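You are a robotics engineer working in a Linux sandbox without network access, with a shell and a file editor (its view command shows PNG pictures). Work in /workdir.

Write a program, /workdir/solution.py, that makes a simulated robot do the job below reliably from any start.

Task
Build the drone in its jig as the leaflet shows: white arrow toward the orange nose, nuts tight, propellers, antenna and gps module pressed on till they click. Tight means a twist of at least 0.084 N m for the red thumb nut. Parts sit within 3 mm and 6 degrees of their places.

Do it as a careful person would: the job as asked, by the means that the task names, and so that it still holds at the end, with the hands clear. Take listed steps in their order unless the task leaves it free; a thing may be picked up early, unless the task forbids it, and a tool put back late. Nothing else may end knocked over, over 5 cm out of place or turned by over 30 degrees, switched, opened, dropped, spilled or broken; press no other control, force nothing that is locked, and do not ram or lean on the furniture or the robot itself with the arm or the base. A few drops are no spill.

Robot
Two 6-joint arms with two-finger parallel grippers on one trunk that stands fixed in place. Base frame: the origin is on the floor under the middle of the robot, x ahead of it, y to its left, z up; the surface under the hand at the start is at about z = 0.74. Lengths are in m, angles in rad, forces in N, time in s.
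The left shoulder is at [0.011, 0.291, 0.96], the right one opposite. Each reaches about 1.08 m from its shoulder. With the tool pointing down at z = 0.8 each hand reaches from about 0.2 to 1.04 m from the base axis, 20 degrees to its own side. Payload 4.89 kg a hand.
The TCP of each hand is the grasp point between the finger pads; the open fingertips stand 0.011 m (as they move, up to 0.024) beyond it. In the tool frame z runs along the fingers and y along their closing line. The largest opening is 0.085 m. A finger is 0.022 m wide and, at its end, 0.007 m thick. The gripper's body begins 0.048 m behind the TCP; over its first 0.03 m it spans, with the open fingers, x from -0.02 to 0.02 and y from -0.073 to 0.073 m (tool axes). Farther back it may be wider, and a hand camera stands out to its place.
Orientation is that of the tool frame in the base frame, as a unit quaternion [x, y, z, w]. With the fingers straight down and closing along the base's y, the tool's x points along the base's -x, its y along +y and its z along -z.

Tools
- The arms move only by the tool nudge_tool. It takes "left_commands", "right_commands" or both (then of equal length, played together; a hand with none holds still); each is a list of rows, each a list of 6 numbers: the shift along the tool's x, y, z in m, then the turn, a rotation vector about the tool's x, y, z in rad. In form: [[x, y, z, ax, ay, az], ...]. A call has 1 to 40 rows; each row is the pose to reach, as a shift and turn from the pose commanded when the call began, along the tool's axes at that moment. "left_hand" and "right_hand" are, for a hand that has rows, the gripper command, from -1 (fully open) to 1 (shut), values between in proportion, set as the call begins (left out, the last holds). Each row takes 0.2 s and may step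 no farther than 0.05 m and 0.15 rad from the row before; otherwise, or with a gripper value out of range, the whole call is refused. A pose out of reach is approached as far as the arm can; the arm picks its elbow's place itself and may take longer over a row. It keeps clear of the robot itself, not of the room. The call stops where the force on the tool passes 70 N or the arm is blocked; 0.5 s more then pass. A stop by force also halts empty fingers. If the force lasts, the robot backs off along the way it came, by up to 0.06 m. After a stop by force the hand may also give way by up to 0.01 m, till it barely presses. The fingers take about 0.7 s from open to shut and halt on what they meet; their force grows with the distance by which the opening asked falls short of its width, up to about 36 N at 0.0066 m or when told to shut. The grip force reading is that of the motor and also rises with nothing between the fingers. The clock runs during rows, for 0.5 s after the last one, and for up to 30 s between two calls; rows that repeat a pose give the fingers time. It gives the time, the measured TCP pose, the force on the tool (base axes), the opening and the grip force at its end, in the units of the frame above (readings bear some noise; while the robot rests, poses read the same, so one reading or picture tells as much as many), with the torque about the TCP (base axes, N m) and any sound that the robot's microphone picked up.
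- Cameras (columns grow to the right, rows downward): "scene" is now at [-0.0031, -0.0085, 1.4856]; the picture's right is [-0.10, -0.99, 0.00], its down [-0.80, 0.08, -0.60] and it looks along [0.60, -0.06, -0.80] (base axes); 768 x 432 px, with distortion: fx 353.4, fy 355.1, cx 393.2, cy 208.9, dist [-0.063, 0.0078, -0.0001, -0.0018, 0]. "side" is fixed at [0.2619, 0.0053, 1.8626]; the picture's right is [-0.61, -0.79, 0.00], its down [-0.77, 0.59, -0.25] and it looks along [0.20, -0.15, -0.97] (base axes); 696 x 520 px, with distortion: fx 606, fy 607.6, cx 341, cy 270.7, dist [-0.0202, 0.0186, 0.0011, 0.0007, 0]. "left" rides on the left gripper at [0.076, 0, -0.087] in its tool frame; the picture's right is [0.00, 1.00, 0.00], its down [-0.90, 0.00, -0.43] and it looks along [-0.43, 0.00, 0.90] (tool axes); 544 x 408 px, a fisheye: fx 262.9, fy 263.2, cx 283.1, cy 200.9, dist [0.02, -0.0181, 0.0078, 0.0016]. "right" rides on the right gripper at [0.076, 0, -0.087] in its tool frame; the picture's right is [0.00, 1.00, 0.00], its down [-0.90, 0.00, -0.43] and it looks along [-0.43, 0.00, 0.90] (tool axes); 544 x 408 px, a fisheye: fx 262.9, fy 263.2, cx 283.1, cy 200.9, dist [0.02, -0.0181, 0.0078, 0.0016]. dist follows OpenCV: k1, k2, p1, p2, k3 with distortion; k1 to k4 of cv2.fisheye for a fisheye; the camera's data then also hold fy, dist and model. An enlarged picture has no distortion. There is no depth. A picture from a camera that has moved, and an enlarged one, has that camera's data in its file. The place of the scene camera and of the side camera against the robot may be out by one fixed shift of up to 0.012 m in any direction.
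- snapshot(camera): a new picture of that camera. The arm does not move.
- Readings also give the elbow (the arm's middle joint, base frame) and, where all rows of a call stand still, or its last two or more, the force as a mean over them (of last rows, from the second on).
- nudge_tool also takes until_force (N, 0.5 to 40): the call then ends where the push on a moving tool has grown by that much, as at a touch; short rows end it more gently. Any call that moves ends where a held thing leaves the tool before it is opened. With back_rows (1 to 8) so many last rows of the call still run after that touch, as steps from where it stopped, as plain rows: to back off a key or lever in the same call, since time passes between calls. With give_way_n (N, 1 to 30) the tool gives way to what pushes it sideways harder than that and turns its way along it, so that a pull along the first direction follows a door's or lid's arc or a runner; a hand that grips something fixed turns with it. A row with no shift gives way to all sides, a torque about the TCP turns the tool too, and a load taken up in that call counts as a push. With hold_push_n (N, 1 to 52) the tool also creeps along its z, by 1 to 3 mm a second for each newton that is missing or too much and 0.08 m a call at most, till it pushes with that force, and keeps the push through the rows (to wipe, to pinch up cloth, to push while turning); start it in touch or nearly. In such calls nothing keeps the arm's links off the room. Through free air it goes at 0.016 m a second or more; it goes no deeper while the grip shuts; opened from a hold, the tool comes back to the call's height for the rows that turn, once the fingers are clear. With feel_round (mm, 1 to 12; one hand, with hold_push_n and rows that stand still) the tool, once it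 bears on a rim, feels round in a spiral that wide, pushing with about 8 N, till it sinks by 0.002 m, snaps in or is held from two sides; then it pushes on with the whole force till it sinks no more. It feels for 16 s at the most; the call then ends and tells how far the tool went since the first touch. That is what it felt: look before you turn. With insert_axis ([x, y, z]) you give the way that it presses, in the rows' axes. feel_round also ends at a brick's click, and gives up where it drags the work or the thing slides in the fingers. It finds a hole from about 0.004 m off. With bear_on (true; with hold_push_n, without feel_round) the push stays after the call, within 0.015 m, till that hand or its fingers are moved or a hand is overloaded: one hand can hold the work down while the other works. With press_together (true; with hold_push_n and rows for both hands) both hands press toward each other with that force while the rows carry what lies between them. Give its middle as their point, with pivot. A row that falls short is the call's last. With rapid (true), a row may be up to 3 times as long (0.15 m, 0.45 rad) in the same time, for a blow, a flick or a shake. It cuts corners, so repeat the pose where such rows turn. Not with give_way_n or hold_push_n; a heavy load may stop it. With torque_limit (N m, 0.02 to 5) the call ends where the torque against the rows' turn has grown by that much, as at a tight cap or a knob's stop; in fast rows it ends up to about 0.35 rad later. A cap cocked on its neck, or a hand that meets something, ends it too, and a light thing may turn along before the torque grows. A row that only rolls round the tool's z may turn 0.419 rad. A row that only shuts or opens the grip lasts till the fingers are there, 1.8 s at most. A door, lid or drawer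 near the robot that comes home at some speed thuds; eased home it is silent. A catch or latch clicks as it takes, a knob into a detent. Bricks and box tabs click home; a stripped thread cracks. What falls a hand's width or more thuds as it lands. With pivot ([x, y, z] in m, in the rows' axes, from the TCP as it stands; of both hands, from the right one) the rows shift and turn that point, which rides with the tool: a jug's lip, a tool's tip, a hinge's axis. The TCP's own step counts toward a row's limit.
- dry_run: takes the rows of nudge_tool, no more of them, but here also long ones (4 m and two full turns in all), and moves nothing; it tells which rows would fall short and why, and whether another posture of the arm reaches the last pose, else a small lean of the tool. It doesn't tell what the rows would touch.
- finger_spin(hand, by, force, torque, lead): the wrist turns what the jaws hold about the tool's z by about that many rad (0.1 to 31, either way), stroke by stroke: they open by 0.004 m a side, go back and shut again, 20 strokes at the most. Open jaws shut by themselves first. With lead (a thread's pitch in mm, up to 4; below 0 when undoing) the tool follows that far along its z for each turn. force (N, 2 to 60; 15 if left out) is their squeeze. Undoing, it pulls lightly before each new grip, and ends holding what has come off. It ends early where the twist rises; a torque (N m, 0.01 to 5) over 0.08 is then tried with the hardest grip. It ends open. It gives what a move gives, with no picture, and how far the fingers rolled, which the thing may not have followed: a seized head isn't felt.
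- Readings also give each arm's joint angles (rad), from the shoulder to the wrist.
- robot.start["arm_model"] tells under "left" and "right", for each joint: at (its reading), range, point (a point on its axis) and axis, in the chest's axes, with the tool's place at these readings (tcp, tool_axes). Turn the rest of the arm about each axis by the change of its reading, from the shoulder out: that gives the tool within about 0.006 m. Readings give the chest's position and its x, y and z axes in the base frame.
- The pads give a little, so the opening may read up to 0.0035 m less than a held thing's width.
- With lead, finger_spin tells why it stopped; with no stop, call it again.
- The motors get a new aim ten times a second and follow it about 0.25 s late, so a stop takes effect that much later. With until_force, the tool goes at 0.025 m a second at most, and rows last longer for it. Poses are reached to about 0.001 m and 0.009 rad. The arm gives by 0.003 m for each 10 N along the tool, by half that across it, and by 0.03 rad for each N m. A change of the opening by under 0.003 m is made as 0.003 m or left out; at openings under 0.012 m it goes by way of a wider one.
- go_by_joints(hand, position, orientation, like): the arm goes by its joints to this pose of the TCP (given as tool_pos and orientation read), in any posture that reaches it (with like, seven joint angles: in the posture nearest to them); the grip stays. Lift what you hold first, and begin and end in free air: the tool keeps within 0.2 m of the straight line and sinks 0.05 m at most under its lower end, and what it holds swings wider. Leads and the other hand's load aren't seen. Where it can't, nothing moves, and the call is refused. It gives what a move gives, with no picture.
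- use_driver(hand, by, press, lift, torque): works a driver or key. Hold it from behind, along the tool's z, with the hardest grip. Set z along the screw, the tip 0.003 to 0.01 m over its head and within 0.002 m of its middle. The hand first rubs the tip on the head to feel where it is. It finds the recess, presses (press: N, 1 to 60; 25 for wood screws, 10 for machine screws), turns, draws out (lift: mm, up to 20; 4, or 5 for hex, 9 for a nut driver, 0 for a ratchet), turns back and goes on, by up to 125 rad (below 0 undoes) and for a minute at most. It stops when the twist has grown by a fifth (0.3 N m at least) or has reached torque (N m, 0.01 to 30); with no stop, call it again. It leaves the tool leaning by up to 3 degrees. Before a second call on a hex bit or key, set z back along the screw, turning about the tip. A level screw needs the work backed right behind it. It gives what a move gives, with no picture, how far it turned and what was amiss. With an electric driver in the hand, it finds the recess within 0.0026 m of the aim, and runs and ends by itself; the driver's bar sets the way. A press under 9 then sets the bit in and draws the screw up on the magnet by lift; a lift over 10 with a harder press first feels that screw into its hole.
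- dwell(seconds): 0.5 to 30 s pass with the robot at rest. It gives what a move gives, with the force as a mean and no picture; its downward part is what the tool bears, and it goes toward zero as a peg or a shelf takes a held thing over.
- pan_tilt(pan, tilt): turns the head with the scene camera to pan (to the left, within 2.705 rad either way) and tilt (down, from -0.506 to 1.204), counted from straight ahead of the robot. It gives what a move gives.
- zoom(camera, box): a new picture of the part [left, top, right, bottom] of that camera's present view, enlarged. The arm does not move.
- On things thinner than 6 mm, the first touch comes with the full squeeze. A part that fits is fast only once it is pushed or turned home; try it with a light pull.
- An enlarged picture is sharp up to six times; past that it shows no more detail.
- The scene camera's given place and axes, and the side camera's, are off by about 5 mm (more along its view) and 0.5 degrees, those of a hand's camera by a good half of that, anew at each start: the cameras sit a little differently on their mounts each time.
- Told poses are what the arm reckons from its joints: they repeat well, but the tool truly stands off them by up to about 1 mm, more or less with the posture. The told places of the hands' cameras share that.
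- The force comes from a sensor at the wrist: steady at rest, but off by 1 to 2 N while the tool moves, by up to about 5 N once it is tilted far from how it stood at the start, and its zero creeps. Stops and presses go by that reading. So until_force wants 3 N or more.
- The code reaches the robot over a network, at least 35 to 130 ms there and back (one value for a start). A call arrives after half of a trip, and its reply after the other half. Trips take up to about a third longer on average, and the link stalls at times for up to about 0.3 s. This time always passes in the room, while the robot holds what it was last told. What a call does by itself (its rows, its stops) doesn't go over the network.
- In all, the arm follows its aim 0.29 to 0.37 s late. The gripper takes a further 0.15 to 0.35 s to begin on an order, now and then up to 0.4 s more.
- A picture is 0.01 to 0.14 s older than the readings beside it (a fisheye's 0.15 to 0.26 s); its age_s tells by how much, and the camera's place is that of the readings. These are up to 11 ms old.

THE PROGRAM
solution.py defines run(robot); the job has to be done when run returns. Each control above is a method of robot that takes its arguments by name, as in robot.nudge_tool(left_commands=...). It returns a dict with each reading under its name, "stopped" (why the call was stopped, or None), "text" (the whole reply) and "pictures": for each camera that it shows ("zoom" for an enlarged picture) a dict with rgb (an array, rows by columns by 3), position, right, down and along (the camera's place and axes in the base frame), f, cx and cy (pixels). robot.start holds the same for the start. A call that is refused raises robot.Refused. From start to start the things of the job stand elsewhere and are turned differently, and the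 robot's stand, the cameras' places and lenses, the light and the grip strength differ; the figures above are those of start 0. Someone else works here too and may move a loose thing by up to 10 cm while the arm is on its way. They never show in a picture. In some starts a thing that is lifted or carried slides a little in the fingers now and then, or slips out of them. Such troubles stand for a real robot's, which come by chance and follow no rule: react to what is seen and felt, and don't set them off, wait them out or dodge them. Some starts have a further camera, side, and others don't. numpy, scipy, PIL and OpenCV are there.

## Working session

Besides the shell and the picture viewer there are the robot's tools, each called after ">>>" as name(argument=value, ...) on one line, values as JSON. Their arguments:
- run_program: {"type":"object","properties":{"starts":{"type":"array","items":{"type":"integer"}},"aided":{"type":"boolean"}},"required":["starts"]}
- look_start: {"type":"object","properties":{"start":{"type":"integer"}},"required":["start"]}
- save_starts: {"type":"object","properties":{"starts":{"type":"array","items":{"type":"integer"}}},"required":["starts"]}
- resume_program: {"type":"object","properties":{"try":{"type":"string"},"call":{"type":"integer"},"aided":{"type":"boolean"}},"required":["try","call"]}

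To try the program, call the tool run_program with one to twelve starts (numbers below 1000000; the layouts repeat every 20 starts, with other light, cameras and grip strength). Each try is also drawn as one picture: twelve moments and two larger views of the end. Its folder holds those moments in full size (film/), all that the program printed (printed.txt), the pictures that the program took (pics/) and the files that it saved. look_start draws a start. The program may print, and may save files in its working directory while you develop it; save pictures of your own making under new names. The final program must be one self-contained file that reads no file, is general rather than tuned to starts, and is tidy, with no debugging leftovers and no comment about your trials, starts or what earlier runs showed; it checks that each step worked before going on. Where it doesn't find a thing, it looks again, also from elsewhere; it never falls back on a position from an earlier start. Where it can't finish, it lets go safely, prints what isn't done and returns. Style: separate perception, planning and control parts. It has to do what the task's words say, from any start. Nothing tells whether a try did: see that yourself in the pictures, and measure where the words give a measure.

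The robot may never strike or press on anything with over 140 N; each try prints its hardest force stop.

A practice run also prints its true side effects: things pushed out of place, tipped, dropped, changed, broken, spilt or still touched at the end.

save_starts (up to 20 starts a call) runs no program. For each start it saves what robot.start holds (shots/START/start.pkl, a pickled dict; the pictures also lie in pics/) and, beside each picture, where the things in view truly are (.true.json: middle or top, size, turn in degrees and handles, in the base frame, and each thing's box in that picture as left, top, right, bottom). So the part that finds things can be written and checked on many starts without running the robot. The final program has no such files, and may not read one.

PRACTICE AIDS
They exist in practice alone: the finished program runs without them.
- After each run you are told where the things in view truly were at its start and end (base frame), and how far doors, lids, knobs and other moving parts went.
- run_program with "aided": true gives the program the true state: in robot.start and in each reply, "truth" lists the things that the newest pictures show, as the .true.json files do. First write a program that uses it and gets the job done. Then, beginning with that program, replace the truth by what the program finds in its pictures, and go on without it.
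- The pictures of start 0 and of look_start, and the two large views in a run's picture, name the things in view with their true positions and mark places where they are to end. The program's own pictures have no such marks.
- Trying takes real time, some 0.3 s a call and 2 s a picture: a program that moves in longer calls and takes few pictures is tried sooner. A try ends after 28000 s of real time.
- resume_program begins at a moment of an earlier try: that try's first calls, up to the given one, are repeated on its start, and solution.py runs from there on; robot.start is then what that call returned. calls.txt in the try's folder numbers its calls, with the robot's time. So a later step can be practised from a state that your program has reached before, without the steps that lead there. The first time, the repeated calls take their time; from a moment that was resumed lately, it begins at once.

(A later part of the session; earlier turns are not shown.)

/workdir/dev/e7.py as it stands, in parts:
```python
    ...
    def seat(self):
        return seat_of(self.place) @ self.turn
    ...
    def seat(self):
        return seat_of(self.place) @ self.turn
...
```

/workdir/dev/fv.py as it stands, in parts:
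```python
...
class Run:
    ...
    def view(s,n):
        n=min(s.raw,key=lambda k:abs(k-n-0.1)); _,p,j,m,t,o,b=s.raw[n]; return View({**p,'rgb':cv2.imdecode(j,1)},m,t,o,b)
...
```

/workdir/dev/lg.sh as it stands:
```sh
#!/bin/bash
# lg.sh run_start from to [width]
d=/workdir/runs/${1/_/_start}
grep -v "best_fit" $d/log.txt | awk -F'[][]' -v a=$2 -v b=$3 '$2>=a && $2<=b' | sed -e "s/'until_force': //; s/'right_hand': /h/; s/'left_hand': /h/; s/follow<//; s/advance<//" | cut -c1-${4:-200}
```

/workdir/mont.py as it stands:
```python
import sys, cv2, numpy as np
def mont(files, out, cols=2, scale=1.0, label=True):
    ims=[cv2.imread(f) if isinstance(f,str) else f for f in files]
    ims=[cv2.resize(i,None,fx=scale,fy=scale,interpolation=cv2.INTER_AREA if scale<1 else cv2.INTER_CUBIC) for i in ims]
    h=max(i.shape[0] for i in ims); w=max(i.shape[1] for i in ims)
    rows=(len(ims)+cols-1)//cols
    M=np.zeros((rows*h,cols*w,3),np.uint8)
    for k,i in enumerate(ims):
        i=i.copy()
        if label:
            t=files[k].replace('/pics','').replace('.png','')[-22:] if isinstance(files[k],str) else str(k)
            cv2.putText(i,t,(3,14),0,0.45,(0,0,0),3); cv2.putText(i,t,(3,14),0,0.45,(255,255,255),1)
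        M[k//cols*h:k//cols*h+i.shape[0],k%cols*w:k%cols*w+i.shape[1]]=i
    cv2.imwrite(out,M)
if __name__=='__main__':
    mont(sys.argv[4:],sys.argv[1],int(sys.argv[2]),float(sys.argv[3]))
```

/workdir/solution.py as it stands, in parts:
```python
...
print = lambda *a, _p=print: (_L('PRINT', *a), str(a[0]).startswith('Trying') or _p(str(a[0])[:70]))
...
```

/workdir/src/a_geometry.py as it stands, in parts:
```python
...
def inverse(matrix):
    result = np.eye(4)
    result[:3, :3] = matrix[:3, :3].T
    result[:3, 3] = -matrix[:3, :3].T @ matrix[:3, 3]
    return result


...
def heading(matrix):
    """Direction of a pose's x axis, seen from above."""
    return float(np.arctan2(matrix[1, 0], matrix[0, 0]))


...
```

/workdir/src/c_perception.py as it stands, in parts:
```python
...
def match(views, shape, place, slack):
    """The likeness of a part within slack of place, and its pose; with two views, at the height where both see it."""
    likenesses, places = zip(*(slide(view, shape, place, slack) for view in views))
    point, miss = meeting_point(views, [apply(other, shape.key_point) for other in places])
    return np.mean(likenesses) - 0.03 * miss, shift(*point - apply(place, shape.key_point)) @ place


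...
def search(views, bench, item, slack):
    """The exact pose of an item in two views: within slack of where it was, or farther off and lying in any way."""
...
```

View /tmp/a.png

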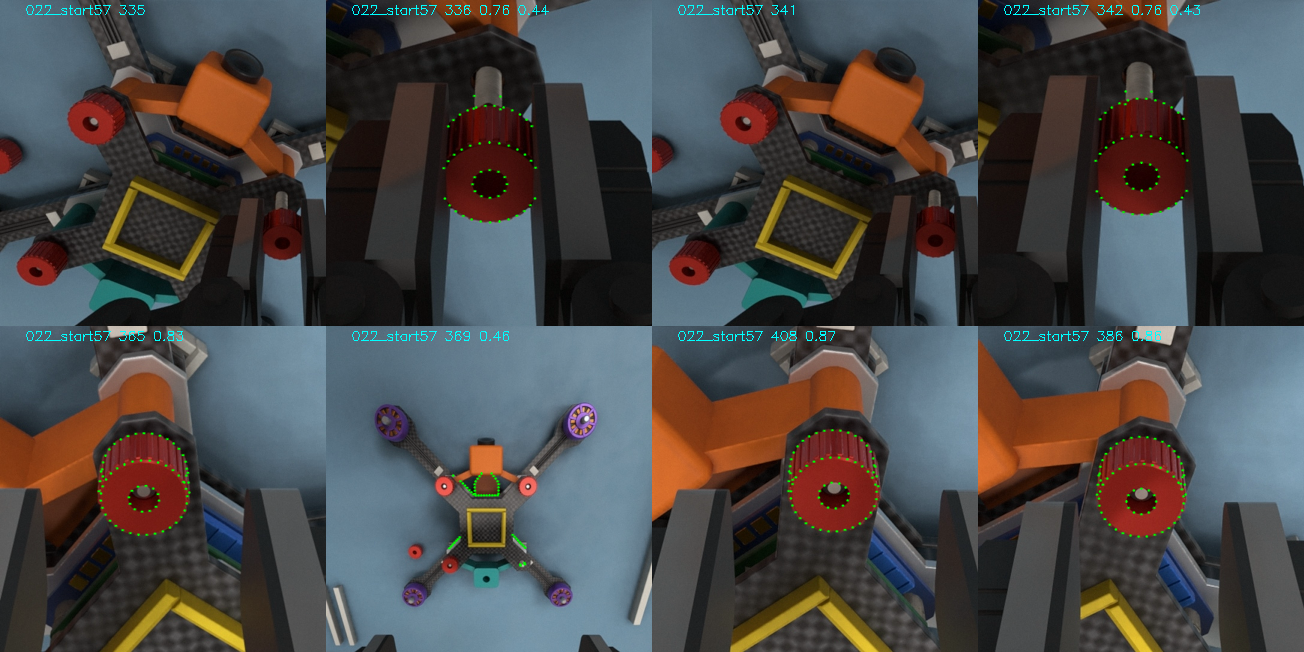

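```bash
cd /workdir/dev; cat lib.py | head -40; cat > n1.py <<'EOF'
from fv import *
import re
for s in range(48,60):
    R=Run(f'022_{s}'); F=R.fits; log=open(R.d+'/log.txt').read()
    for i,f in enumerate(F):
        if f['shape']=='thumb nut' and f['who'].startswith('locate_seated'):
            prev=[g for g in F[:i] if g['who'].startswith('locate_carrier<see')][-1]
            held=[g for g in F[:i] if 'locate_held' in g['who']][-1]
            if f['n']-prev['n']>45: continue
            v=R.view(prev['views'][-1]); T=v.tool
            e=T[:3,:3].T@(f['pose']-f['guess'])[:3,3]
            seg=[l for l in log.split('\n') if (m:=re.match(r'\[(\d+)\]',l)) and prev['n']-12<=int(m[1])<=f['n']]
            went=[l.split('touch:')[1] for l in seg if 'went since' in l]
            miss=sum('lower thumb nut False' in l for l in seg)
            h=inverse(T)@held['pose']
            w=T[:3,:3].T@np.array(eval(went[-1]))*1000 if went else np.zeros(3)
            print(s,f['n'],'L' if any(' l ' in l[:16] for l in seg[-6:]) else 'R','yaw %4.0f'%np.degrees(heading(T)),'sup %.2f/%.2f'%(prev['support'],held['support']),'held',h[:3,3].round(1),'seated-seat(tool)',e.round(1),'miss',miss,'went',w.round(1) if went else '')
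EOF
python3 n1.py
```

```text
# development only: loads the sources as one namespace
import glob,pickle,json,sys,time
sys.path.insert(0,'/workdir')
for _f in sorted(glob.glob('/workdir/src/[a-y]_*.py')): exec(compile(open(_f).read(),_f,'exec'),globals())
from mont import mont
cv2.setNumThreads(1)
def tp(pr): 
    T=np.eye(4); T[:3,:3]=pr[1]; T[:3,3]=pr[0]*1000; return T
def draw(view,shape,place,others=(),im=None,k=1,solids=False):
    if im is None: im=cv2.resize(view.rgb[...,::-1],None,fx=k,fy=k,interpolation=cv2.INTER_CUBIC).copy()
    if solids:
        for s in shape.solids:
            h=cv2.convexHull(((view.project(apply(place,s.corners))+.5)*k-.5).astype(np.float32)); cv2.polylines(im,[(h*8).astype(np.int32)],True,(0,255,0),1,cv2.LINE_AA,3)
        return im
    sh=visible_edges(view,shape,place,others); P,_=shape.edges(apply(inverse(place),view.eye))
    for p in view.project(apply(place,P[sh])): cv2.circle(im,tuple((((p+.5)*k-.5)*16).astype(int)),int(14*k**.5),(0,255,0),-1,cv2.LINE_AA,4)
    return im
def draw_gripper(view,im,k=1):
    m=view.blind(1).astype(np.uint8); c,_=cv2.findContours(cv2.resize(m,None,fx=k,fy=k,interpolation=cv2.INTER_NEAREST),cv2.RETR_LIST,cv2.CHAIN_APPROX_SIMPLE); cv2.drawContours(im,c,-1,(0,255,255),1); return im
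def show(T): return f"({T[0,3]:.2f},{T[1,3]:.2f},{T[2,3]:.2f} yaw {np.degrees(heading(T)):.2f} lean {np.degrees(tilt(T)):.2f})"
48 318 R yaw -165 sup 0.61/0.89 held [-1.4  0.9 26.3] seated-seat(tool) [0.2 0.  0.3] miss 1 went 
48 353 R yaw -150 sup 0.57/0.86 held [-0.5  1.2 26.4] seated-seat(tool) [ 0.4 -0.1  0.3] miss 0 went 
48 388 R yaw -165 sup 0.54/0.89 held [-0.1  1.3 26.2] seated-seat(tool) [ 0.3  0.3 -0.4] miss 0 went 
48 436 L yaw  164 sup 0.53/0.91 held [-0.3  1.3 26.9] seated-seat(tool) [ 0.3  0.3 -0.4] miss 0 went 
49 345 R yaw -150 sup 0.61/0.85 held [ 0.6 -0.3 26.7] seated-seat(tool) [-0.4  0.2 -0.8] miss 0 went 
49 385 R yaw -165 sup 0.50/0.89 held [ 0.3 -0.2 27.1] seated-seat(tool) [0.9 0.2 0.5] miss 1 went [1.7 0.9 4.4]
49 426 R yaw -151 sup 0.56/0.79 held [ 0.5 -0.4 27.1] seated-seat(tool) [-0.4  0.6 -1.5] miss 1 went 
49 467 L yaw  150 sup 0.50/0.76 held [-0.1  0.2 26.8] seated-seat(tool) [-0.7  0.8  0.2] miss 1 went [-0.8  0.4  0.5]
50 335 R yaw -165 sup 0.47/0.88 held [-0.4  0.4 26.9] seated-seat(tool) [1.5 1.4 0.3] miss 1 went [1.7 1.6 1.7]
50 378 R yaw -166 sup 0.44/0.90 held [-0.3  0.5 27.2] seated-seat(tool) [ 1.7  0.2 -0.5] miss 1 went [ 1.9 -1.2  0.1]
50 417 R yaw -165 sup 0.39/0.88 held [-0.3  0.6 26.7] seated-seat(tool) [ 0.7 -0.3  0. ] miss 1 went 
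50 457 R yaw -150 sup 0.46/0.85 held [-1.3  0.1 26.9] seated-seat(tool) [1.8 1.2 0.2] miss 1 went [1.5 0.7 3.8]
51 294 R yaw -166 sup 0.65/0.83 held [-0.  -0.8 26.9] seated-seat(tool) [-0.2  1.1  0.3] miss 0 went 
51 330 R yaw -165 sup 0.57/0.80 held [-0.3 -0.9 26.7] seated-seat(tool) [0.4 0.4 0.2] miss 0 went 
51 363 R yaw -150 sup 0.49/0.84 held [ 0.2 -1.1 26.8] seated-seat(tool) [-0.   0.7 -0.2] miss 0 went 
51 396 R yaw -150 sup 0.44/0.84 held [ 0.5 -0.8 27.4] seated-seat(tool) [-0.   0.8  0.1] miss 0 went 
52 351 R yaw -165 sup 0.52/0.88 held [ 0.6 -0.4 26.7] seated-seat(tool) [-0.5  0.8  0.3] miss 1 went 
52 384 R yaw -150 sup 0.48/0.77 held [ 0.1 -0.6 26.3] seated-seat(tool) [-0.8  0.7  0.3] miss 0 went 
52 424 R yaw -165 sup 0.45/0.88 held [-0.1 -0.4 26.5] seated-seat(tool) [-0.8  0.7 -0. ] miss 1 went [0.7 0.2 4.5]
52 466 R yaw -150 sup 0.42/0.82 held [-1.1 -0.6 26.4] seated-seat(tool) [0.7 0.8 0.1] miss 1 went 
53 292 R yaw -165 sup 0.58/0.79 held [-0.2  0.1 26. ] seated-seat(tool) [0.1 0.9 0.3] miss 1 went 
53 348 R yaw  180 sup 0.52/0.85 held [ 0.7  0.3 27.1] seated-seat(tool) [ 0.8 -0.6  0.4] miss 1 went [ 2.6 -0.6  4.4]
53 381 R yaw -150 sup 0.41/0.84 held [ 0.5 -0.1 27. ] seated-seat(tool) [ 0.   1.  -0.4] miss 0 went 
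53 423 R yaw -151 sup 0.41/0.76 held [-1.4 -0.  26.9] seated-seat(tool) [1.  0.  0.6] miss 1 went [1.1 0.4 0.2]
54 288 R yaw -165 sup 0.65/0.92 held [-1.1 -0.3 27.3] seated-seat(tool) [0.7 0.1 0.4] miss 0 went 
54 329 R yaw -150 sup 0.47/0.80 held [-0.8 -0.7 26.7] seated-seat(tool) [0.8 0.6 0.4] miss 1 went 
54 370 L yaw  165 sup 0.50/0.91 held [-0.1 -1.7 26.6] seated-seat(tool) [0.8 1.4 0.4] miss 1 went [3.3 0.7 4.7]
54 412 R yaw -151 sup 0.51/0.93 held [-0.7 -0.8 26.8] seated-seat(tool) [0.1 0.8 0.4] miss 1 went 
55 291 R yaw -150 sup 0.67/0.89 held [-0.8  0.4 26.3] seated-seat(tool) [-0.3  1.2  0.8] miss 0 went 
55 324 R yaw -150 sup 0.54/0.85 held [-0.4  0.2 27.4] seated-seat(tool) [-0.6  0.9  0.2] miss 0 went 
55 362 L yaw  179 sup 0.48/0.88 held [ 0.7  0.5 26.9] seated-seat(tool) [ 0.3  0.7 -0.4] miss 0 went 
55 396 R yaw -150 sup 0.60/0.90 held [-0.  -0.  26.5] seated-seat(tool) [-0.2  0.5 -0.3] miss 0 went 
56 274 R yaw -165 sup 0.61/0.92 held [-0.3 -0.7 26.8] seated-seat(tool) [0.6 0.7 0.1] miss 1 went 
56 309 R yaw -152 sup 0.47/0.89 held [-1.1 -1.1 27.1] seated-seat(tool) [0.8 0.9 0.4] miss 0 went 
56 349 R yaw -151 sup 0.49/0.88 held [ 0.3 -0.6 27.1] seated-seat(tool) [-0.3  1.1  1.1] miss 1 went [0.2 1.6 4.6]
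56 385 R yaw -151 sup 0.43/0.95 held [-0.5 -0.6 26.9] seated-seat(tool) [0.8 0.  0.4] miss 0 went 
57 252 R yaw -165 sup 0.52/0.77 held [-1.  -0.1 26.6] seated-seat(tool) [ 1.1  0.7 -0.2] miss 0 went 
57 307 R yaw -166 sup 0.43/0.80 held [-0.6 -0.1 27.1] seated-seat(tool) [ 1.3  0.4 -0.3] miss 1 went [ 1.2 -0.1  4.5]
57 365 R yaw -151 sup 0.43/0.76 held [-0.7 -0.  26.5] seated-seat(tool) [ 3.1  0.4 -0.2] miss 1 went [ 2.2 -0.9  0.1]
57 504 R yaw -166 sup 0.54/0.73 held [ 0.3 -0.1 26.8] seated-seat(tool) [1.4 1.8 0.1] miss 1 went [2.3 2.1 4.7]
58 265 R yaw -150 sup 0.61/0.89 held [-0.5  0.2 26.5] seated-seat(tool) [0.  0.9 0.1] miss 0 went 
58 298 R yaw -150 sup 0.50/0.87 held [ 0.4  0.1 26.1] seated-seat(tool) [-0.3  0.7  0.3] miss 0 went 
58 339 R yaw -150 sup 0.47/0.78 held [-0.6  0.1 27.6] seated-seat(tool) [0.4 1.  0.7] miss 1 went 
58 372 R yaw -150 sup 0.43/0.87 held [-0.7 -0.1 27. ] seated-seat(tool) [0.1 0.2 0.5] miss 0 went 
59 264 R yaw -165 sup 0.65/0.87 held [ 0.3  0.3 27.5] seated-seat(tool) [0.2 0.7 0. ] miss 0 went 
59 306 R yaw -165 sup 0.52/0.89 held [-0.2  0.7 26.6] seated-seat(tool) [ 0.4  0.4 -0.2] miss 1 went 
59 342 R yaw -150 sup 0.48/0.91 held [ 0.8  0.8 26.1] seated-seat(tool) [-0.2  0.6 -0.1] miss 0 went 
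59 375 R yaw -150 sup 0.48/0.71 held [-1.1  0.5 26.5] seated-seat(tool) [ 1.3  0.7 -0.2] miss 0 went 
```

```bash
cd /workdir; python3 - <<'EOF'
import re
t=open('runs/022_start57/texts.txt').read()
B=dict((int(m[1]),m[2]) for m in re.finditer(r'\[(\d+)\] (.*?)(?=\n\[\d+\] |\Z)',t,re.S))
print(B[362][:900])
for n in [347,348,349,351,353,355,357,359,391,392,393,395,397,399,401,403,436,438,440,442]:
    h='right' if n<390 else 'left'
    print(n,re.search(h+r'_wrist_torque: (.*)',B[n])[1],re.search(h+r'_grasp_force: (.*)',B[n])[1],re.search(h+r'_ft_force: (.*)',B[n])[1])
EOF
grep -h "fingers rolled" runs/022_start*/log.txt | awk '{print $NF}' | tr '\n' ' '
```

```text
clock: 699.9
left_tool_pos: [0.6157, 0.3133, 1.0502]
left_orientation: [-0.002, 0.998, -0.002, 0.06]
left_ft_force: [-0.8, -0.7, -0.2]
left_mean force: [-0.92, -0.76, -0.29]
left_wrist_torque: [0.08, -0.13, 0.05]
left_grip_width: 0.0851
left_grasp_force: 0.0
left_joint angles: [-0.054, 0.101, 0.0, 1.738, 1.96, 1.559, -0.051]
left_elbow: [0.103, 0.4151, 1.3832]
right_tool_pos: [0.6617, -0.0386, 0.8219]
right_orientation: [0.45, 0.893, 0.004, -0.003]
right_ft_force: [0.3, 0.8, -0.1]
right_mean force: [0.41, 0.92, -0.11]
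right_wrist_torque: [-0.12, 0.05, 0.02]
right_grip_width: 0.0196
right_grasp_force: 0.0
right_joint angles: [0.372, 0.703, 0.0, 1.466, 2.169, 1.56, 1.306]
right_elbow: [0.313, -0.3129, 1.2838]
chest position: [-0.0, 0.0002, 0.96]
chest axes: [[1.0, 0.0, 0.0], [0.0, 1.0, 0.0], [0.0, 0.0, 1.0]]
head pan, tilt: [-0.012, 0.834]
fingers rolled: 0.017
strokes: 2
stopped: the twis
347 [-0.21, -0.02, 0.02] 36.7 [3.0, 4.0, 2.0]
348 [-0.17, 0.04, 0.0] 0.1 [0.2, 1.1, 0.0]
349 [-0.14, 0.08, 0.01] 6.1 [1.1, 1.3, -0.4]
351 [-0.17, -0.06, 0.03] 4.6 [0.2, 1.7, 0.3]
353 [-0.12, 0.09, 0.02] 3.5 [0.0, 1.5, 0.0]
355 [-0.16, 0.09, 0.01] 3.6 [0.1, 1.3, 0.1]
357 [-0.12, 0.07, 0.02] 3.4 [0.3, 1.6, 0.3]
359 [-0.16, 0.05, 0.05] 4.0 [-0.1, 1.5, 0.3]
391 [0.14, -0.14, 0.1] 36.4 [-0.5, -4.5, 1.5]
392 [0.1, -0.06, 0.03] 0.2 [-0.4, -0.7, -0.3]
393 [0.07, -0.1, 0.01] 6.2 [0.5, -3.7, -0.5]
395 [0.18, -0.1, 0.0] 6.5 [-0.3, -4.0, -0.6]
397 [0.03, -0.18, 0.04] 7.4 [2.4, -4.3, -0.8]
399 [0.04, -0.11, 0.04] 7.6 [1.4, -2.5, 1.7]
401 [0.1, -0.2, 0.05] 7.9 [1.5, -3.4, 4.3]
403 [0.09, -0.13, 0.06] 7.6 [0.1, -3.0, 3.8]
436 [0.06, -0.06, 0.18] 36.6 [1.2, -6.4, 2.1]
438 [0.05, -0.05, 0.06] 6.8 [-0.1, -2.9, 3.3]
440 [0.02, -0.12, 0.07] 6.8 [1.7, -5.8, 3.3]
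442 [0.19, 0.2, 0.12] 0.8 [-7.8, 3.1, 4.1]
2.007 0.0 2.007 0.017 1.99 0.017 2.635 0.017 2.967 0.017 2.094 0.0 2.635 0.0 1.745 0.0 1.99 0.0 1.745 0.0 2.635 0.0 1.728 0.0 1.745 0.0 2.635 0.0 1.745 0.017 1.745 0.0 1.78 0.017 1.78 0.017 1.78 0.0 1.78 0.0 1.815 0.017 2.88 0.017 2.653 0.017 2.653 0.017 2.635 0.0 2.094 0.0 2.95 0.0 1.955 0.0 2.321 0.017 1.815 0.017 2.653 0.017 1.798 0.017 2.635 0.017 1.99 0.017 2.304 0.017 2.635 0.0 1.815 0.017 1.833 0.017 1.815 0.017 0.175 2.653 0.017 0.367 0.262 0.175 0.017 1.745 0.0 1.745 0.0 1.745 0.0 1.99 0.0 1.78 0.017 1.798 0.017 1.798 0.017 1.798 0.017 
```

```bash
cd /workdir; grep -h "lower thumb nut True" runs/022_start*/log.txt | awk '{print $NF}' | sort -n | tr '\n' ' '; echo; grep -h "lower thumb nut True" runs/017_start*/log.txt | awk '{print $NF}' | sort -n | tr '\n' ' '; echo; dev/lg.sh 022_49 196 262 200 | grep -v -E "hover|PRINT" | head -70
```

```text
-0.1 -0.0 0.0 0.4 0.5 0.6 0.9 2.6 2.7 2.9 3.1 3.1 3.2 3.3 3.3 3.3 3.4 3.4 3.4 3.5 3.6 3.6 3.6 3.7 3.7 3.7 3.7 3.7 3.7 3.8 3.8 3.8 3.9 3.9 4.0 4.0 4.0 4.0 4.0 4.0 4.0 4.1 4.1 4.2 4.3 4.3 4.3 4.3 4.3 4.4 4.4 4.5 4.7 4.8 5.0 
0.3 0.4 0.8 1.0 1.1 1.3 1.6 1.8 1.9 2.0 2.0 2.1 2.2 2.2 2.2 2.3 2.5 2.5 2.6 2.7 2.7 2.8 2.8 2.8 2.9 3.0 3.0 3.0 3.1 3.1 3.2 3.2 3.3 3.3 3.3 3.4 3.5 3.7 3.9 4.0 4.1 
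[196]    fit locate_seated<mount camera pod v[196] (764.4,29.2,770.0 y179.7 l1.0) s0.90 d(0.22 0.32 -0.30 | -0.1 1.0 -0.3)
[196] === tail mount right at (806.4,-209.1,750.0 y-178.6 l0.0) cost 8.4 cpu 16 real 744
[200] t291 r travel r5 {h0.299} -> (782.1,-210.2,812.8 y-179.3 l8.6) F[1.5, 0.5, 0.8] w29.6 
[202] t292 r take r3  -> (782.9,-210.1,812.1 y-179.3 l8.6) F[1.1, 0.5, 1.2] w29.6 
[203] t294 r take r7 {6} -> (782.3,-210.2,781.5 y-179.3 l8.6) F[1.7, 0.2, 0.2] w29.6 
[204] t296 r set_fingers<take r1 {h1.0} -> (782.3,-210.0,781.7 y-178.9 l8.6) F[0.9, -0.1, 0.6] w23.9 
[205] t298 r pull<lift r5 {12} -> (782.0,-210.5,805.2 y-179.0 l8.6) F[0.9, 0.4, -0.3] w23.9 
[205]    plan right mount at [26.5, 0.0, 8.6] side 0 lean 9 lift 0.0 cost 7.6 item (805.4,-209.8,749.1 y-179.1 l0.2)
[206] t301 r travel r15  -> (838.5,-16.4,844.2 y-33.9 l8.7) F[0.2, 0.2, 0.1] w23.9 
[207] t304 r travel r7  -> (851.4,29.8,842.1 y-0.2 l8.5) F[0.8, 0.4, 0.2] w23.9 
[209]    fit locate_held<line_up tail mount v[209] (829.3,30.5,809.5 y-0.3 l0.7) s0.64 d(1.04 0.50 -0.05 | 0.4 0.3 -0.1)
[209]    fit locate_carrier<see_seat base plate v[208] (797.3,29.7,749.6 y179.9 l0.1) s0.68 d(-0.89 -0.30 -0.40 | 0.1 -0.1 -0.0)
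[210] t305 r line_up r3  -> (852.4,29.0,846.8 y-0.3 l11.6) F[0.2, 0.5, 0.5] w23.9 
[212]    fit locate_held<line_up tail mount v[212] (828.7,29.1,809.8 y-0.1 l1.0) s0.84 d(-0.09 -0.09 0.20 | 0.2 0.9 0.1)
[212]    fit locate_carrier<see_seat base plate v[211] (797.3,29.7,749.5 y180.0 l0.2) s0.76 d(-0.91 -0.35 -0.49 | 0.2 -0.0 0.0)
[213] t307 r line_up r3  -> (852.3,29.8,846.6 y-0.1 l12.7) F[0.4, 0.6, 0.8] w23.9 
[214] t309 r lower r8 {4} -> (852.3,29.8,838.7 y-0.3 l12.6) F[0.4, 0.7, 3.6] w23.9 
[215] t310 r lower r10 {8} -> (852.5,29.9,837.5 y-0.1 l12.6) F[0.4, 1.1, 0.4] w23.9 STOP row 4 (right hand): touch
[216] t312 r lower r28 {4} -> (852.5,29.9,837.3 y-0.1 l12.6) F[-0.2, 0.3, 1.1] w23.9 STOP row 5 (right hand): touch
[216]    lower tail mount False gap 29.8
[217] t314 r pull<bring r7 {6} -> (852.5,29.9,847.6 y-0.1 l12.7) F[0.3, 1.4, 0.0] w23.9 
[218] t316 r travel r7  -> (851.4,28.7,846.6 y-0.1 l12.7) F[0.8, 1.2, 0.0] w23.9 
[220]    fit locate_held<line_up tail mount v[220] (827.0,28.6,810.0 y-0.1 l3.3) s0.78 d(-1.43 -0.13 0.92 | -0.0 3.4 -0.1)
[220]    fit locate_carrier<see_seat base plate v[219] (797.2,29.4,749.6 y179.9 l0.2) s0.72 d(-0.73 -0.00 -0.36 | 0.2 -0.1 0.0)
[221] t318 r line_up r3  -> (851.4,29.6,847.1 y-0.2 l15.9) F[0.1, 0.5, 0.1] w23.9 
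[223]    fit locate_held<line_up tail mount v[223] (828.9,29.7,809.5 y-0.1 l0.9) s0.78 d(-0.07 0.16 0.22 | -0.3 0.7 -0.0)
[223]    fit locate_carrier<see_seat base plate v[222] (797.5,29.6,749.8 y-179.9 l0.2) s0.79 d(-1.10 -0.22 -0.18 | 0.1 -0.2 0.1)
[224] t319 r line_up r3  -> (851.4,29.4,847.0 y0.1 l16.5) F[-0.1, 0.8, 0.5] w23.9 
[225] t321 r lower r8 {4} -> (851.3,29.5,839.4 y0.2 l16.3) F[-0.2, 0.9, 2.9] w23.9 
[226] t323 r lower r10 {8} -> (851.3,29.3,838.2 y0.2 l16.2) F[-0.7, 1.4, 0.4] w23.9 STOP row 4 (right hand): touch
[227] t324 r lower r28 {4} -> (851.5,30.3,838.2 y0.1 l16.3) F[0.0, 1.0, 1.7] w23.9 STOP row 4 (right hand): touch
[228] t331 r feel_round<lower r2 {'hold_push_n': 8, 'feel_round': 2.5, 'insert_axis': [-0.283722495542785, 0.013203993152653524, 0.9588155193194354]} -> (854.5,30.8,802.5 y0.1 l15.9) F[-0.2, 0.8, 1.3]
[228]    TEXT the right tool went since the first touch: [0.0031, 0.0004, -0.0355]
[228]    lower tail mount True gap -5.4
[229] t333 r set_fingers<let_go r1 {h0.249} -> (854.5,30.9,802.6 y0.1 l16.0) F[-0.1, 1.3, 1.1] w31.9 
[230] t334 r let_go r3  -> (854.7,30.7,852.0 y0.1 l16.0) F[0.4, 0.9, 0.5] w31.9 
[231]    fit locate_seated<mount tail mount v[231] (830.8,29.6,769.0 y0.6 l2.5) s0.13 d(1.37 -0.09 -1.20 | 0.1 2.3 0.5)
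[231] MISHAP the tail mount doesn't sit in its place
[232] t335 r set_fingers<let_go r1 {h0.061} -> (854.7,30.7,851.9 y0.1 l16.0) F[0.6, 0.9, 0.3] w39.9 
[233] t337 r let_go r3  -> (854.6,30.5,887.4 y0.1 l16.0) F[0.0, 0.6, 0.2] w39.9 
[237]    fit locate_carrier<find_drone base plate v[237] (796.6,28.9,749.8 y-180.0 l0.3) s0.78 d(-0.15 0.43 -0.17 | 0.2 -0.2 0.1)
[248] === tail mount left at (853.7,31.9,776.7 y-58.8 l89.4) cost 55.1 cpu 20 real 941
[255] t375 l travel r6 {h-0.881} -> (865.7,30.7,813.5 y0.1 l5.7) F[-0.7, 0.3, -1.3] w80.2 
[257] t376 l take r3  -> (864.2,32.0,814.6 y0.9 l10.1) F[-0.1, 0.9, -0.4] w80.2 
[258] t378 l take r6 {6} -> (864.2,32.1,787.9 y0.9 l10.1) F[-0.1, 0.1, 0.0] w80.2 
[259] t380 l set_fingers<take r1 {h1.0} -> (864.2,32.1,788.1 y0.9 l10.1) F[-0.3, 0.0, 0.0] w74.5 
[260] t382 l pull<lift r5 {12} -> (864.2,32.3,811.3 y0.9 l10.1) F[-0.2, 0.6, -1.2] w74.5 
[260]    plan left ASIDE at [3.9, 0.0, 12.7] side 180 lean 100 lift 0.0 cost 60.2 item (854.3,32.2,777.4 y113.8 l90.1)
[261] t386 l travel r13  -> (780.3,201.8,813.8 y145.9 l34.1) F[1.2, 0.2, -0.9] w74.5 
[262] t389 l travel r15  -> (806.5,316.6,800.8 y-90.2 l54.4) F[0.4, 0.0, -0.7] w74.5 
```

```bash
cd /workdir; dev/lg.sh 022_52 70 140 200 | grep -v -E "hover|PRINT" | head -80
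```

```text
[70] t104 l lower r1  -> (741.4,-71.4,784.5 y44.8 l0.9) F[-0.7, -0.1, 0.4] w14.1 
[70]    lower motor arm True gap -0.1
[71] t105 l set_fingers<let_go r1 {h0.48} -> (741.4,-71.3,784.4 y44.8 l0.9) F[-0.4, -0.1, -0.3] w22.7 
[72] t106 l let_go r3  -> (741.9,-72.4,842.1 y44.8 l1.0) F[-0.6, -0.3, -0.4] w22.7 
[73]    fit locate_seated<mount motor arm v[73] (763.5,-51.1,762.8 y-135.4 l0.6) s0.77 d(-0.07 -0.43 0.08 | 0.2 0.5 -0.3)
[73] === motor arm left at (812.9,185.6,755.4 y-127.8 l8.0) cost 6.1 cpu 13 real 245
[76] t110 l travel r5 {h0.534} -> (806.2,183.3,828.0 y55.7 l1.1) F[-0.5, -0.2, 0.2] w19.5 
[78] t112 l take r3  -> (807.5,183.3,828.2 y55.7 l0.5) F[-0.6, -0.4, 0.0] w19.5 
[79] t114 l take r9 {6} -> (808.0,183.0,783.8 y55.7 l0.4) F[-0.4, -0.1, 0.4] w19.5 
[80] t116 l set_fingers<take r1 {h1.0} -> (807.9,183.0,783.9 y55.7 l0.4) F[-0.6, -0.2, 1.0] w14.1 
[81] t118 l pull<lift r5 {12} -> (807.7,183.0,807.6 y55.7 l0.4) F[-0.2, -0.5, -0.5] w14.1 
[81]    plan left mount at [8.0, 0.0, -3.0] side 180 lean 0 lift 0.0 cost 11.7 item (812.2,189.5,762.5 y-124.4 l0.2)
[82] t122 l travel r17  -> (832.3,-57.5,831.3 y135.0 l0.0) F[-0.6, -0.3, -0.1] w14.1 
[84]    fit locate_held<line_up motor arm v[84] (827.9,-52.9,809.8 y-45.4 l0.8) s0.64 d(1.34 0.08 -0.07 | -0.6 -0.5 -0.4)
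[84]    fit locate_carrier<see_seat base plate v[83] (795.7,-19.9,749.9 y179.6 l0.0) s0.63 d(-0.53 0.01 -0.07 | 0.0 -0.0 -0.2)
[85] t123 l line_up r3  -> (832.3,-56.4,830.1 y134.9 l0.5) F[-0.2, 0.1, -0.1] w14.1 
[86] t126 l lower r8 {4} -> (832.2,-56.3,822.2 y134.9 l0.5) F[-0.7, -0.2, 0.0] w14.1 
[87] t129 l lower r12 {8} -> (831.7,-56.4,787.8 y135.0 l0.4) F[-0.3, 0.3, -0.3] w14.1 
[88] t130 l lower r5 {4} -> (831.8,-56.4,786.9 y135.0 l0.4) F[-0.1, 0.1, 0.9] w14.1 STOP row 4 (left hand): touch
[88]    lower motor arm False gap 2.5
[89] t133 l pull<bring r7 {6} -> (832.2,-56.6,831.6 y135.0 l0.5) F[-0.4, -0.5, -1.0] w14.1 
[90] t135 l travel r7  -> (830.9,-56.7,831.1 y135.4 l1.0) F[0.0, 0.0, 0.0] w14.1 
[92]    fit locate_held<line_up motor arm v[92] (826.4,-51.9,809.6 y-44.8 l0.3) s0.66 d(0.05 -0.14 -0.05 | -0.2 0.2 0.1)
[92]    fit locate_carrier<see_seat base plate v[91] (795.7,-19.8,749.9 y179.6 l0.1) s0.63 d(-0.51 -0.07 -0.08 | 0.0 -0.1 -0.2)
[93] t137 l line_up r3  -> (831.8,-56.7,830.4 y135.0 l1.0) F[-0.3, -0.1, -0.1] w14.1 
[94] t139 l lower r8 {4} -> (831.5,-56.5,822.5 y135.0 l1.0) F[-0.5, -0.4, -0.2] w14.1 
[95] t142 l lower r12 {8} -> (832.0,-56.5,786.9 y135.0 l1.0) F[-1.0, 0.3, 0.8] w14.1 
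[96] t144 l lower r5 {4} -> (832.0,-56.5,786.9 y135.0 l1.0) F[-0.5, 0.1, 1.2] w14.1 STOP row 5 (left hand): touch
[97] t151 l feel_round<lower r2 {'hold_push_n': 8, 'feel_round': 2.5, 'insert_axis': [-0.011026462582368664, -0.013525465982044451, 0.9998477278530408]} -> (830.7,-56.5,787.2 y136.6 l1.3) F[0.4, 0.5, 
[97]    TEXT the left tool went since the first touch: [-0.0013, 0.0002, 0.0003]
[97]    lower motor arm False gap 2.8
[98] t153 l pull<bring r7 {6} -> (830.6,-56.3,831.4 y136.7 l1.3) F[-0.4, 0.2, -0.7] w14.1 
[99] t155 l travel r7  -> (831.5,-56.5,831.0 y135.2 l1.2) F[-0.2, 0.2, -0.3] w14.1 
[101]    fit locate_held<line_up motor arm v[101] (827.1,-51.7,809.5 y-45.1 l0.4) s0.67 d(-0.02 -0.04 -0.01 | 0.2 -0.0 -0.0)
[101]    fit locate_carrier<see_seat base plate v[100] (795.0,-20.1,749.9 y179.8 l0.0) s0.57 d(0.13 0.24 -0.05 | 0.0 0.0 -0.1)
[101]    fit locate_carrier<see_seat base plate v[100] (795.0,-20.1,749.9 y179.8 l0.0) s0.58 d(0.13 0.24 -0.05 | 0.0 0.0 -0.1)
[102] t157 l line_up r3  -> (831.1,-57.1,830.8 y135.2 l0.7) F[-0.6, 0.1, -0.5] w14.1 
[103] t159 l lower r8 {4} -> (831.0,-56.9,822.5 y135.2 l0.7) F[-0.4, -0.4, -0.2] w14.1 
[104] t162 l lower r12 {8} -> (830.5,-56.4,787.2 y135.2 l0.7) F[-0.8, -0.4, -0.2] w14.1 
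[105] t164 l lower r5 {4} -> (830.6,-56.4,787.0 y135.2 l0.7) F[-0.5, -0.6, 0.8] w14.1 STOP row 5 (left hand): touch
[106] t170 l feel_round<lower r2 {'hold_push_n': 8, 'feel_round': 2.5, 'insert_axis': [-0.0050768868109433265, -0.011092938419121028, 0.9999255831998392]} -> (833.3,-57.6,786.9 y134.5 l0.6) F[-1.5, 0.
[106]    TEXT the left tool went since the first touch: [0.0022, -0.0008, 0.0001]
[106]    lower motor arm False gap 2.4
[107] t172 l pull<bring r7 {6} -> (833.4,-57.5,831.7 y134.5 l0.7) F[-0.8, -0.1, -0.8] w14.1 
[108] t174 l travel r7  -> (831.1,-56.2,831.2 y135.0 l0.8) F[-0.9, -0.2, 0.3] w14.1 
[110]    fit locate_held<line_up motor arm v[110] (826.9,-51.4,809.6 y-45.3 l0.1) s0.66 d(0.10 0.16 -0.08 | 0.0 -0.0 0.1)
[110]    fit locate_carrier<see_seat base plate v[109] (796.5,-20.5,749.9 y179.6 l0.1) s0.55 d(-1.31 0.62 -0.13 | 0.1 -0.0 -0.2)
[110]    fit locate_carrier<see_seat base plate v[109] (796.5,-20.5,749.9 y179.6 l0.1) s0.57 d(-1.33 0.63 -0.13 | 0.1 -0.0 -0.3)
[111] t176 l line_up r3  -> (832.4,-57.7,830.1 y135.0 l0.8) F[-0.7, 0.1, -0.1] w14.1 
[113]    fit locate_held<line_up motor arm v[113] (828.3,-52.7,808.4 y-45.2 l0.4) s0.67 d(-0.10 0.22 -0.10 | 0.3 -0.1 0.0)
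[113]    fit locate_carrier<see_seat base plate v[112] (796.6,-20.5,749.9 y179.6 l0.1) s0.63 d(-0.12 0.01 -0.13 | 0.1 -0.0 -0.0)
[114] t179 l lower r8 {4} -> (832.7,-57.5,821.3 y135.0 l0.8) F[-0.6, -0.4, 0.2] w14.1 
[115] t182 l lower r12 {8} -> (832.3,-57.9,788.4 y135.0 l0.8) F[-0.6, 0.0, -0.1] w14.1 
[116] t184 l lower r6 {4} -> (832.5,-57.9,786.9 y135.0 l0.8) F[-0.6, -0.1, 1.0] w14.1 STOP row 5 (left hand): touch
[117] t190 l feel_round<lower r2 {'hold_push_n': 8, 'feel_round': 2.5, 'insert_axis': [-0.00562999306045356, -0.01400231180172611, 0.9998861127360184]} -> (829.9,-56.1,786.7 y135.0 l0.8) F[0.8, -0.7, 
[117]    TEXT the left tool went since the first touch: [-0.0024, 0.0018, 0.0002]
[117]    lower motor arm False gap 2.0
[118] t193 l pull<bring r7 {6} -> (829.9,-56.2,832.2 y135.0 l0.8) F[-0.1, -0.1, -0.9] w14.1 
[118] MISHAP the motor arm doesn't go on
[119] t194 l pull<lift r5 {12} -> (830.2,-56.2,856.2 y135.0 l0.8) F[-0.5, -0.1, -0.4] w14.1 
[120] t199 l travel r17  -> (773.5,243.2,793.2 y-179.8 l7.3) F[-0.9, 0.2, -0.1] w14.1 
[121] t202 l set_down r16 {3} -> (774.0,243.5,777.3 y-179.9 l7.5) F[-0.6, 0.1, 0.1] w14.1 STOP row 13 (left hand): touch
[122] t204 l set_fingers<let_go r1 {h0.48} -> (774.0,243.5,777.3 y-179.9 l7.5) F[-0.4, 0.4, 0.1] w22.4 
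[123] t205 l let_go r3  -> (773.9,243.7,807.2 y-179.9 l7.5) F[-0.8, 0.3, -0.4] w22.4 
[126]    fit locate_carrier<find_drone base plate v[126] (793.7,-20.1,750.3 y-179.9 l0.5) s0.75 d(0.18 -0.37 0.29 | -0.0 -0.5 0.4)
[133] === motor arm left at (771.0,242.7,755.3 y0.0 l8.0) cost 2.2 cpu 19 real 541
[136] t225 l travel r6 {h0.534} -> (798.9,245.6,827.8 y-179.9 l6.1) F[-1.0, -0.2, 0.2] w19.5 
[138] t226 l take r3  -> (798.8,245.6,829.8 y-179.9 l7.6) F[-1.1, 0.6, -0.2] w19.5 
[139] t229 l take r11 {6} -> (798.0,243.6,779.0 y-179.9 l7.6) F[-0.9, 0.5, 0.2] w19.5 
[140] t230 l set_fingers<take r1 {h1.0} -> (798.0,243.6,779.2 y-179.9 l7.6) F[-0.6, 0.4, 0.8] w14.1 
```

```bash
cd /workdir; for s in $(seq 48 59); do echo -n "$s: $(grep -c 'snap' runs/022_start$s/texts.txt) snaps; other sounds: "; grep -h "heard" runs/022_start$s/texts.txt | grep -v snap | sort | uniq -c | tr '\n' ';'; echo; done; ls runs/022_start48/film | head -30; ls runs/022_start48
```

```text
48: 6 snaps; other sounds: 
49: 6 snaps; other sounds: 
50: 6 snaps; other sounds: 
51: 6 snaps; other sounds: 
52: 6 snaps; other sounds: 
53: 6 snaps; other sounds: 
54: 6 snaps; other sounds: 
55: 6 snaps; other sounds: 
56: 6 snaps; other sounds: 
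57: 6 snaps; other sounds: 
58: 6 snaps; other sounds: 
59: 6 snaps; other sounds: 
00_0s.png
01_39s.png
02_75s.png
03_126s.png
04_176s.png
05_249s.png
06_351s.png
07_493s.png
08_670s.png
09_835s.png
10_980s.png
11_1086s.png
calls.txt
film
film.png
fits.pkl
log.txt
pics
printed.txt
solution.py
start.pkl
state
texts.txt
views.pkl
```

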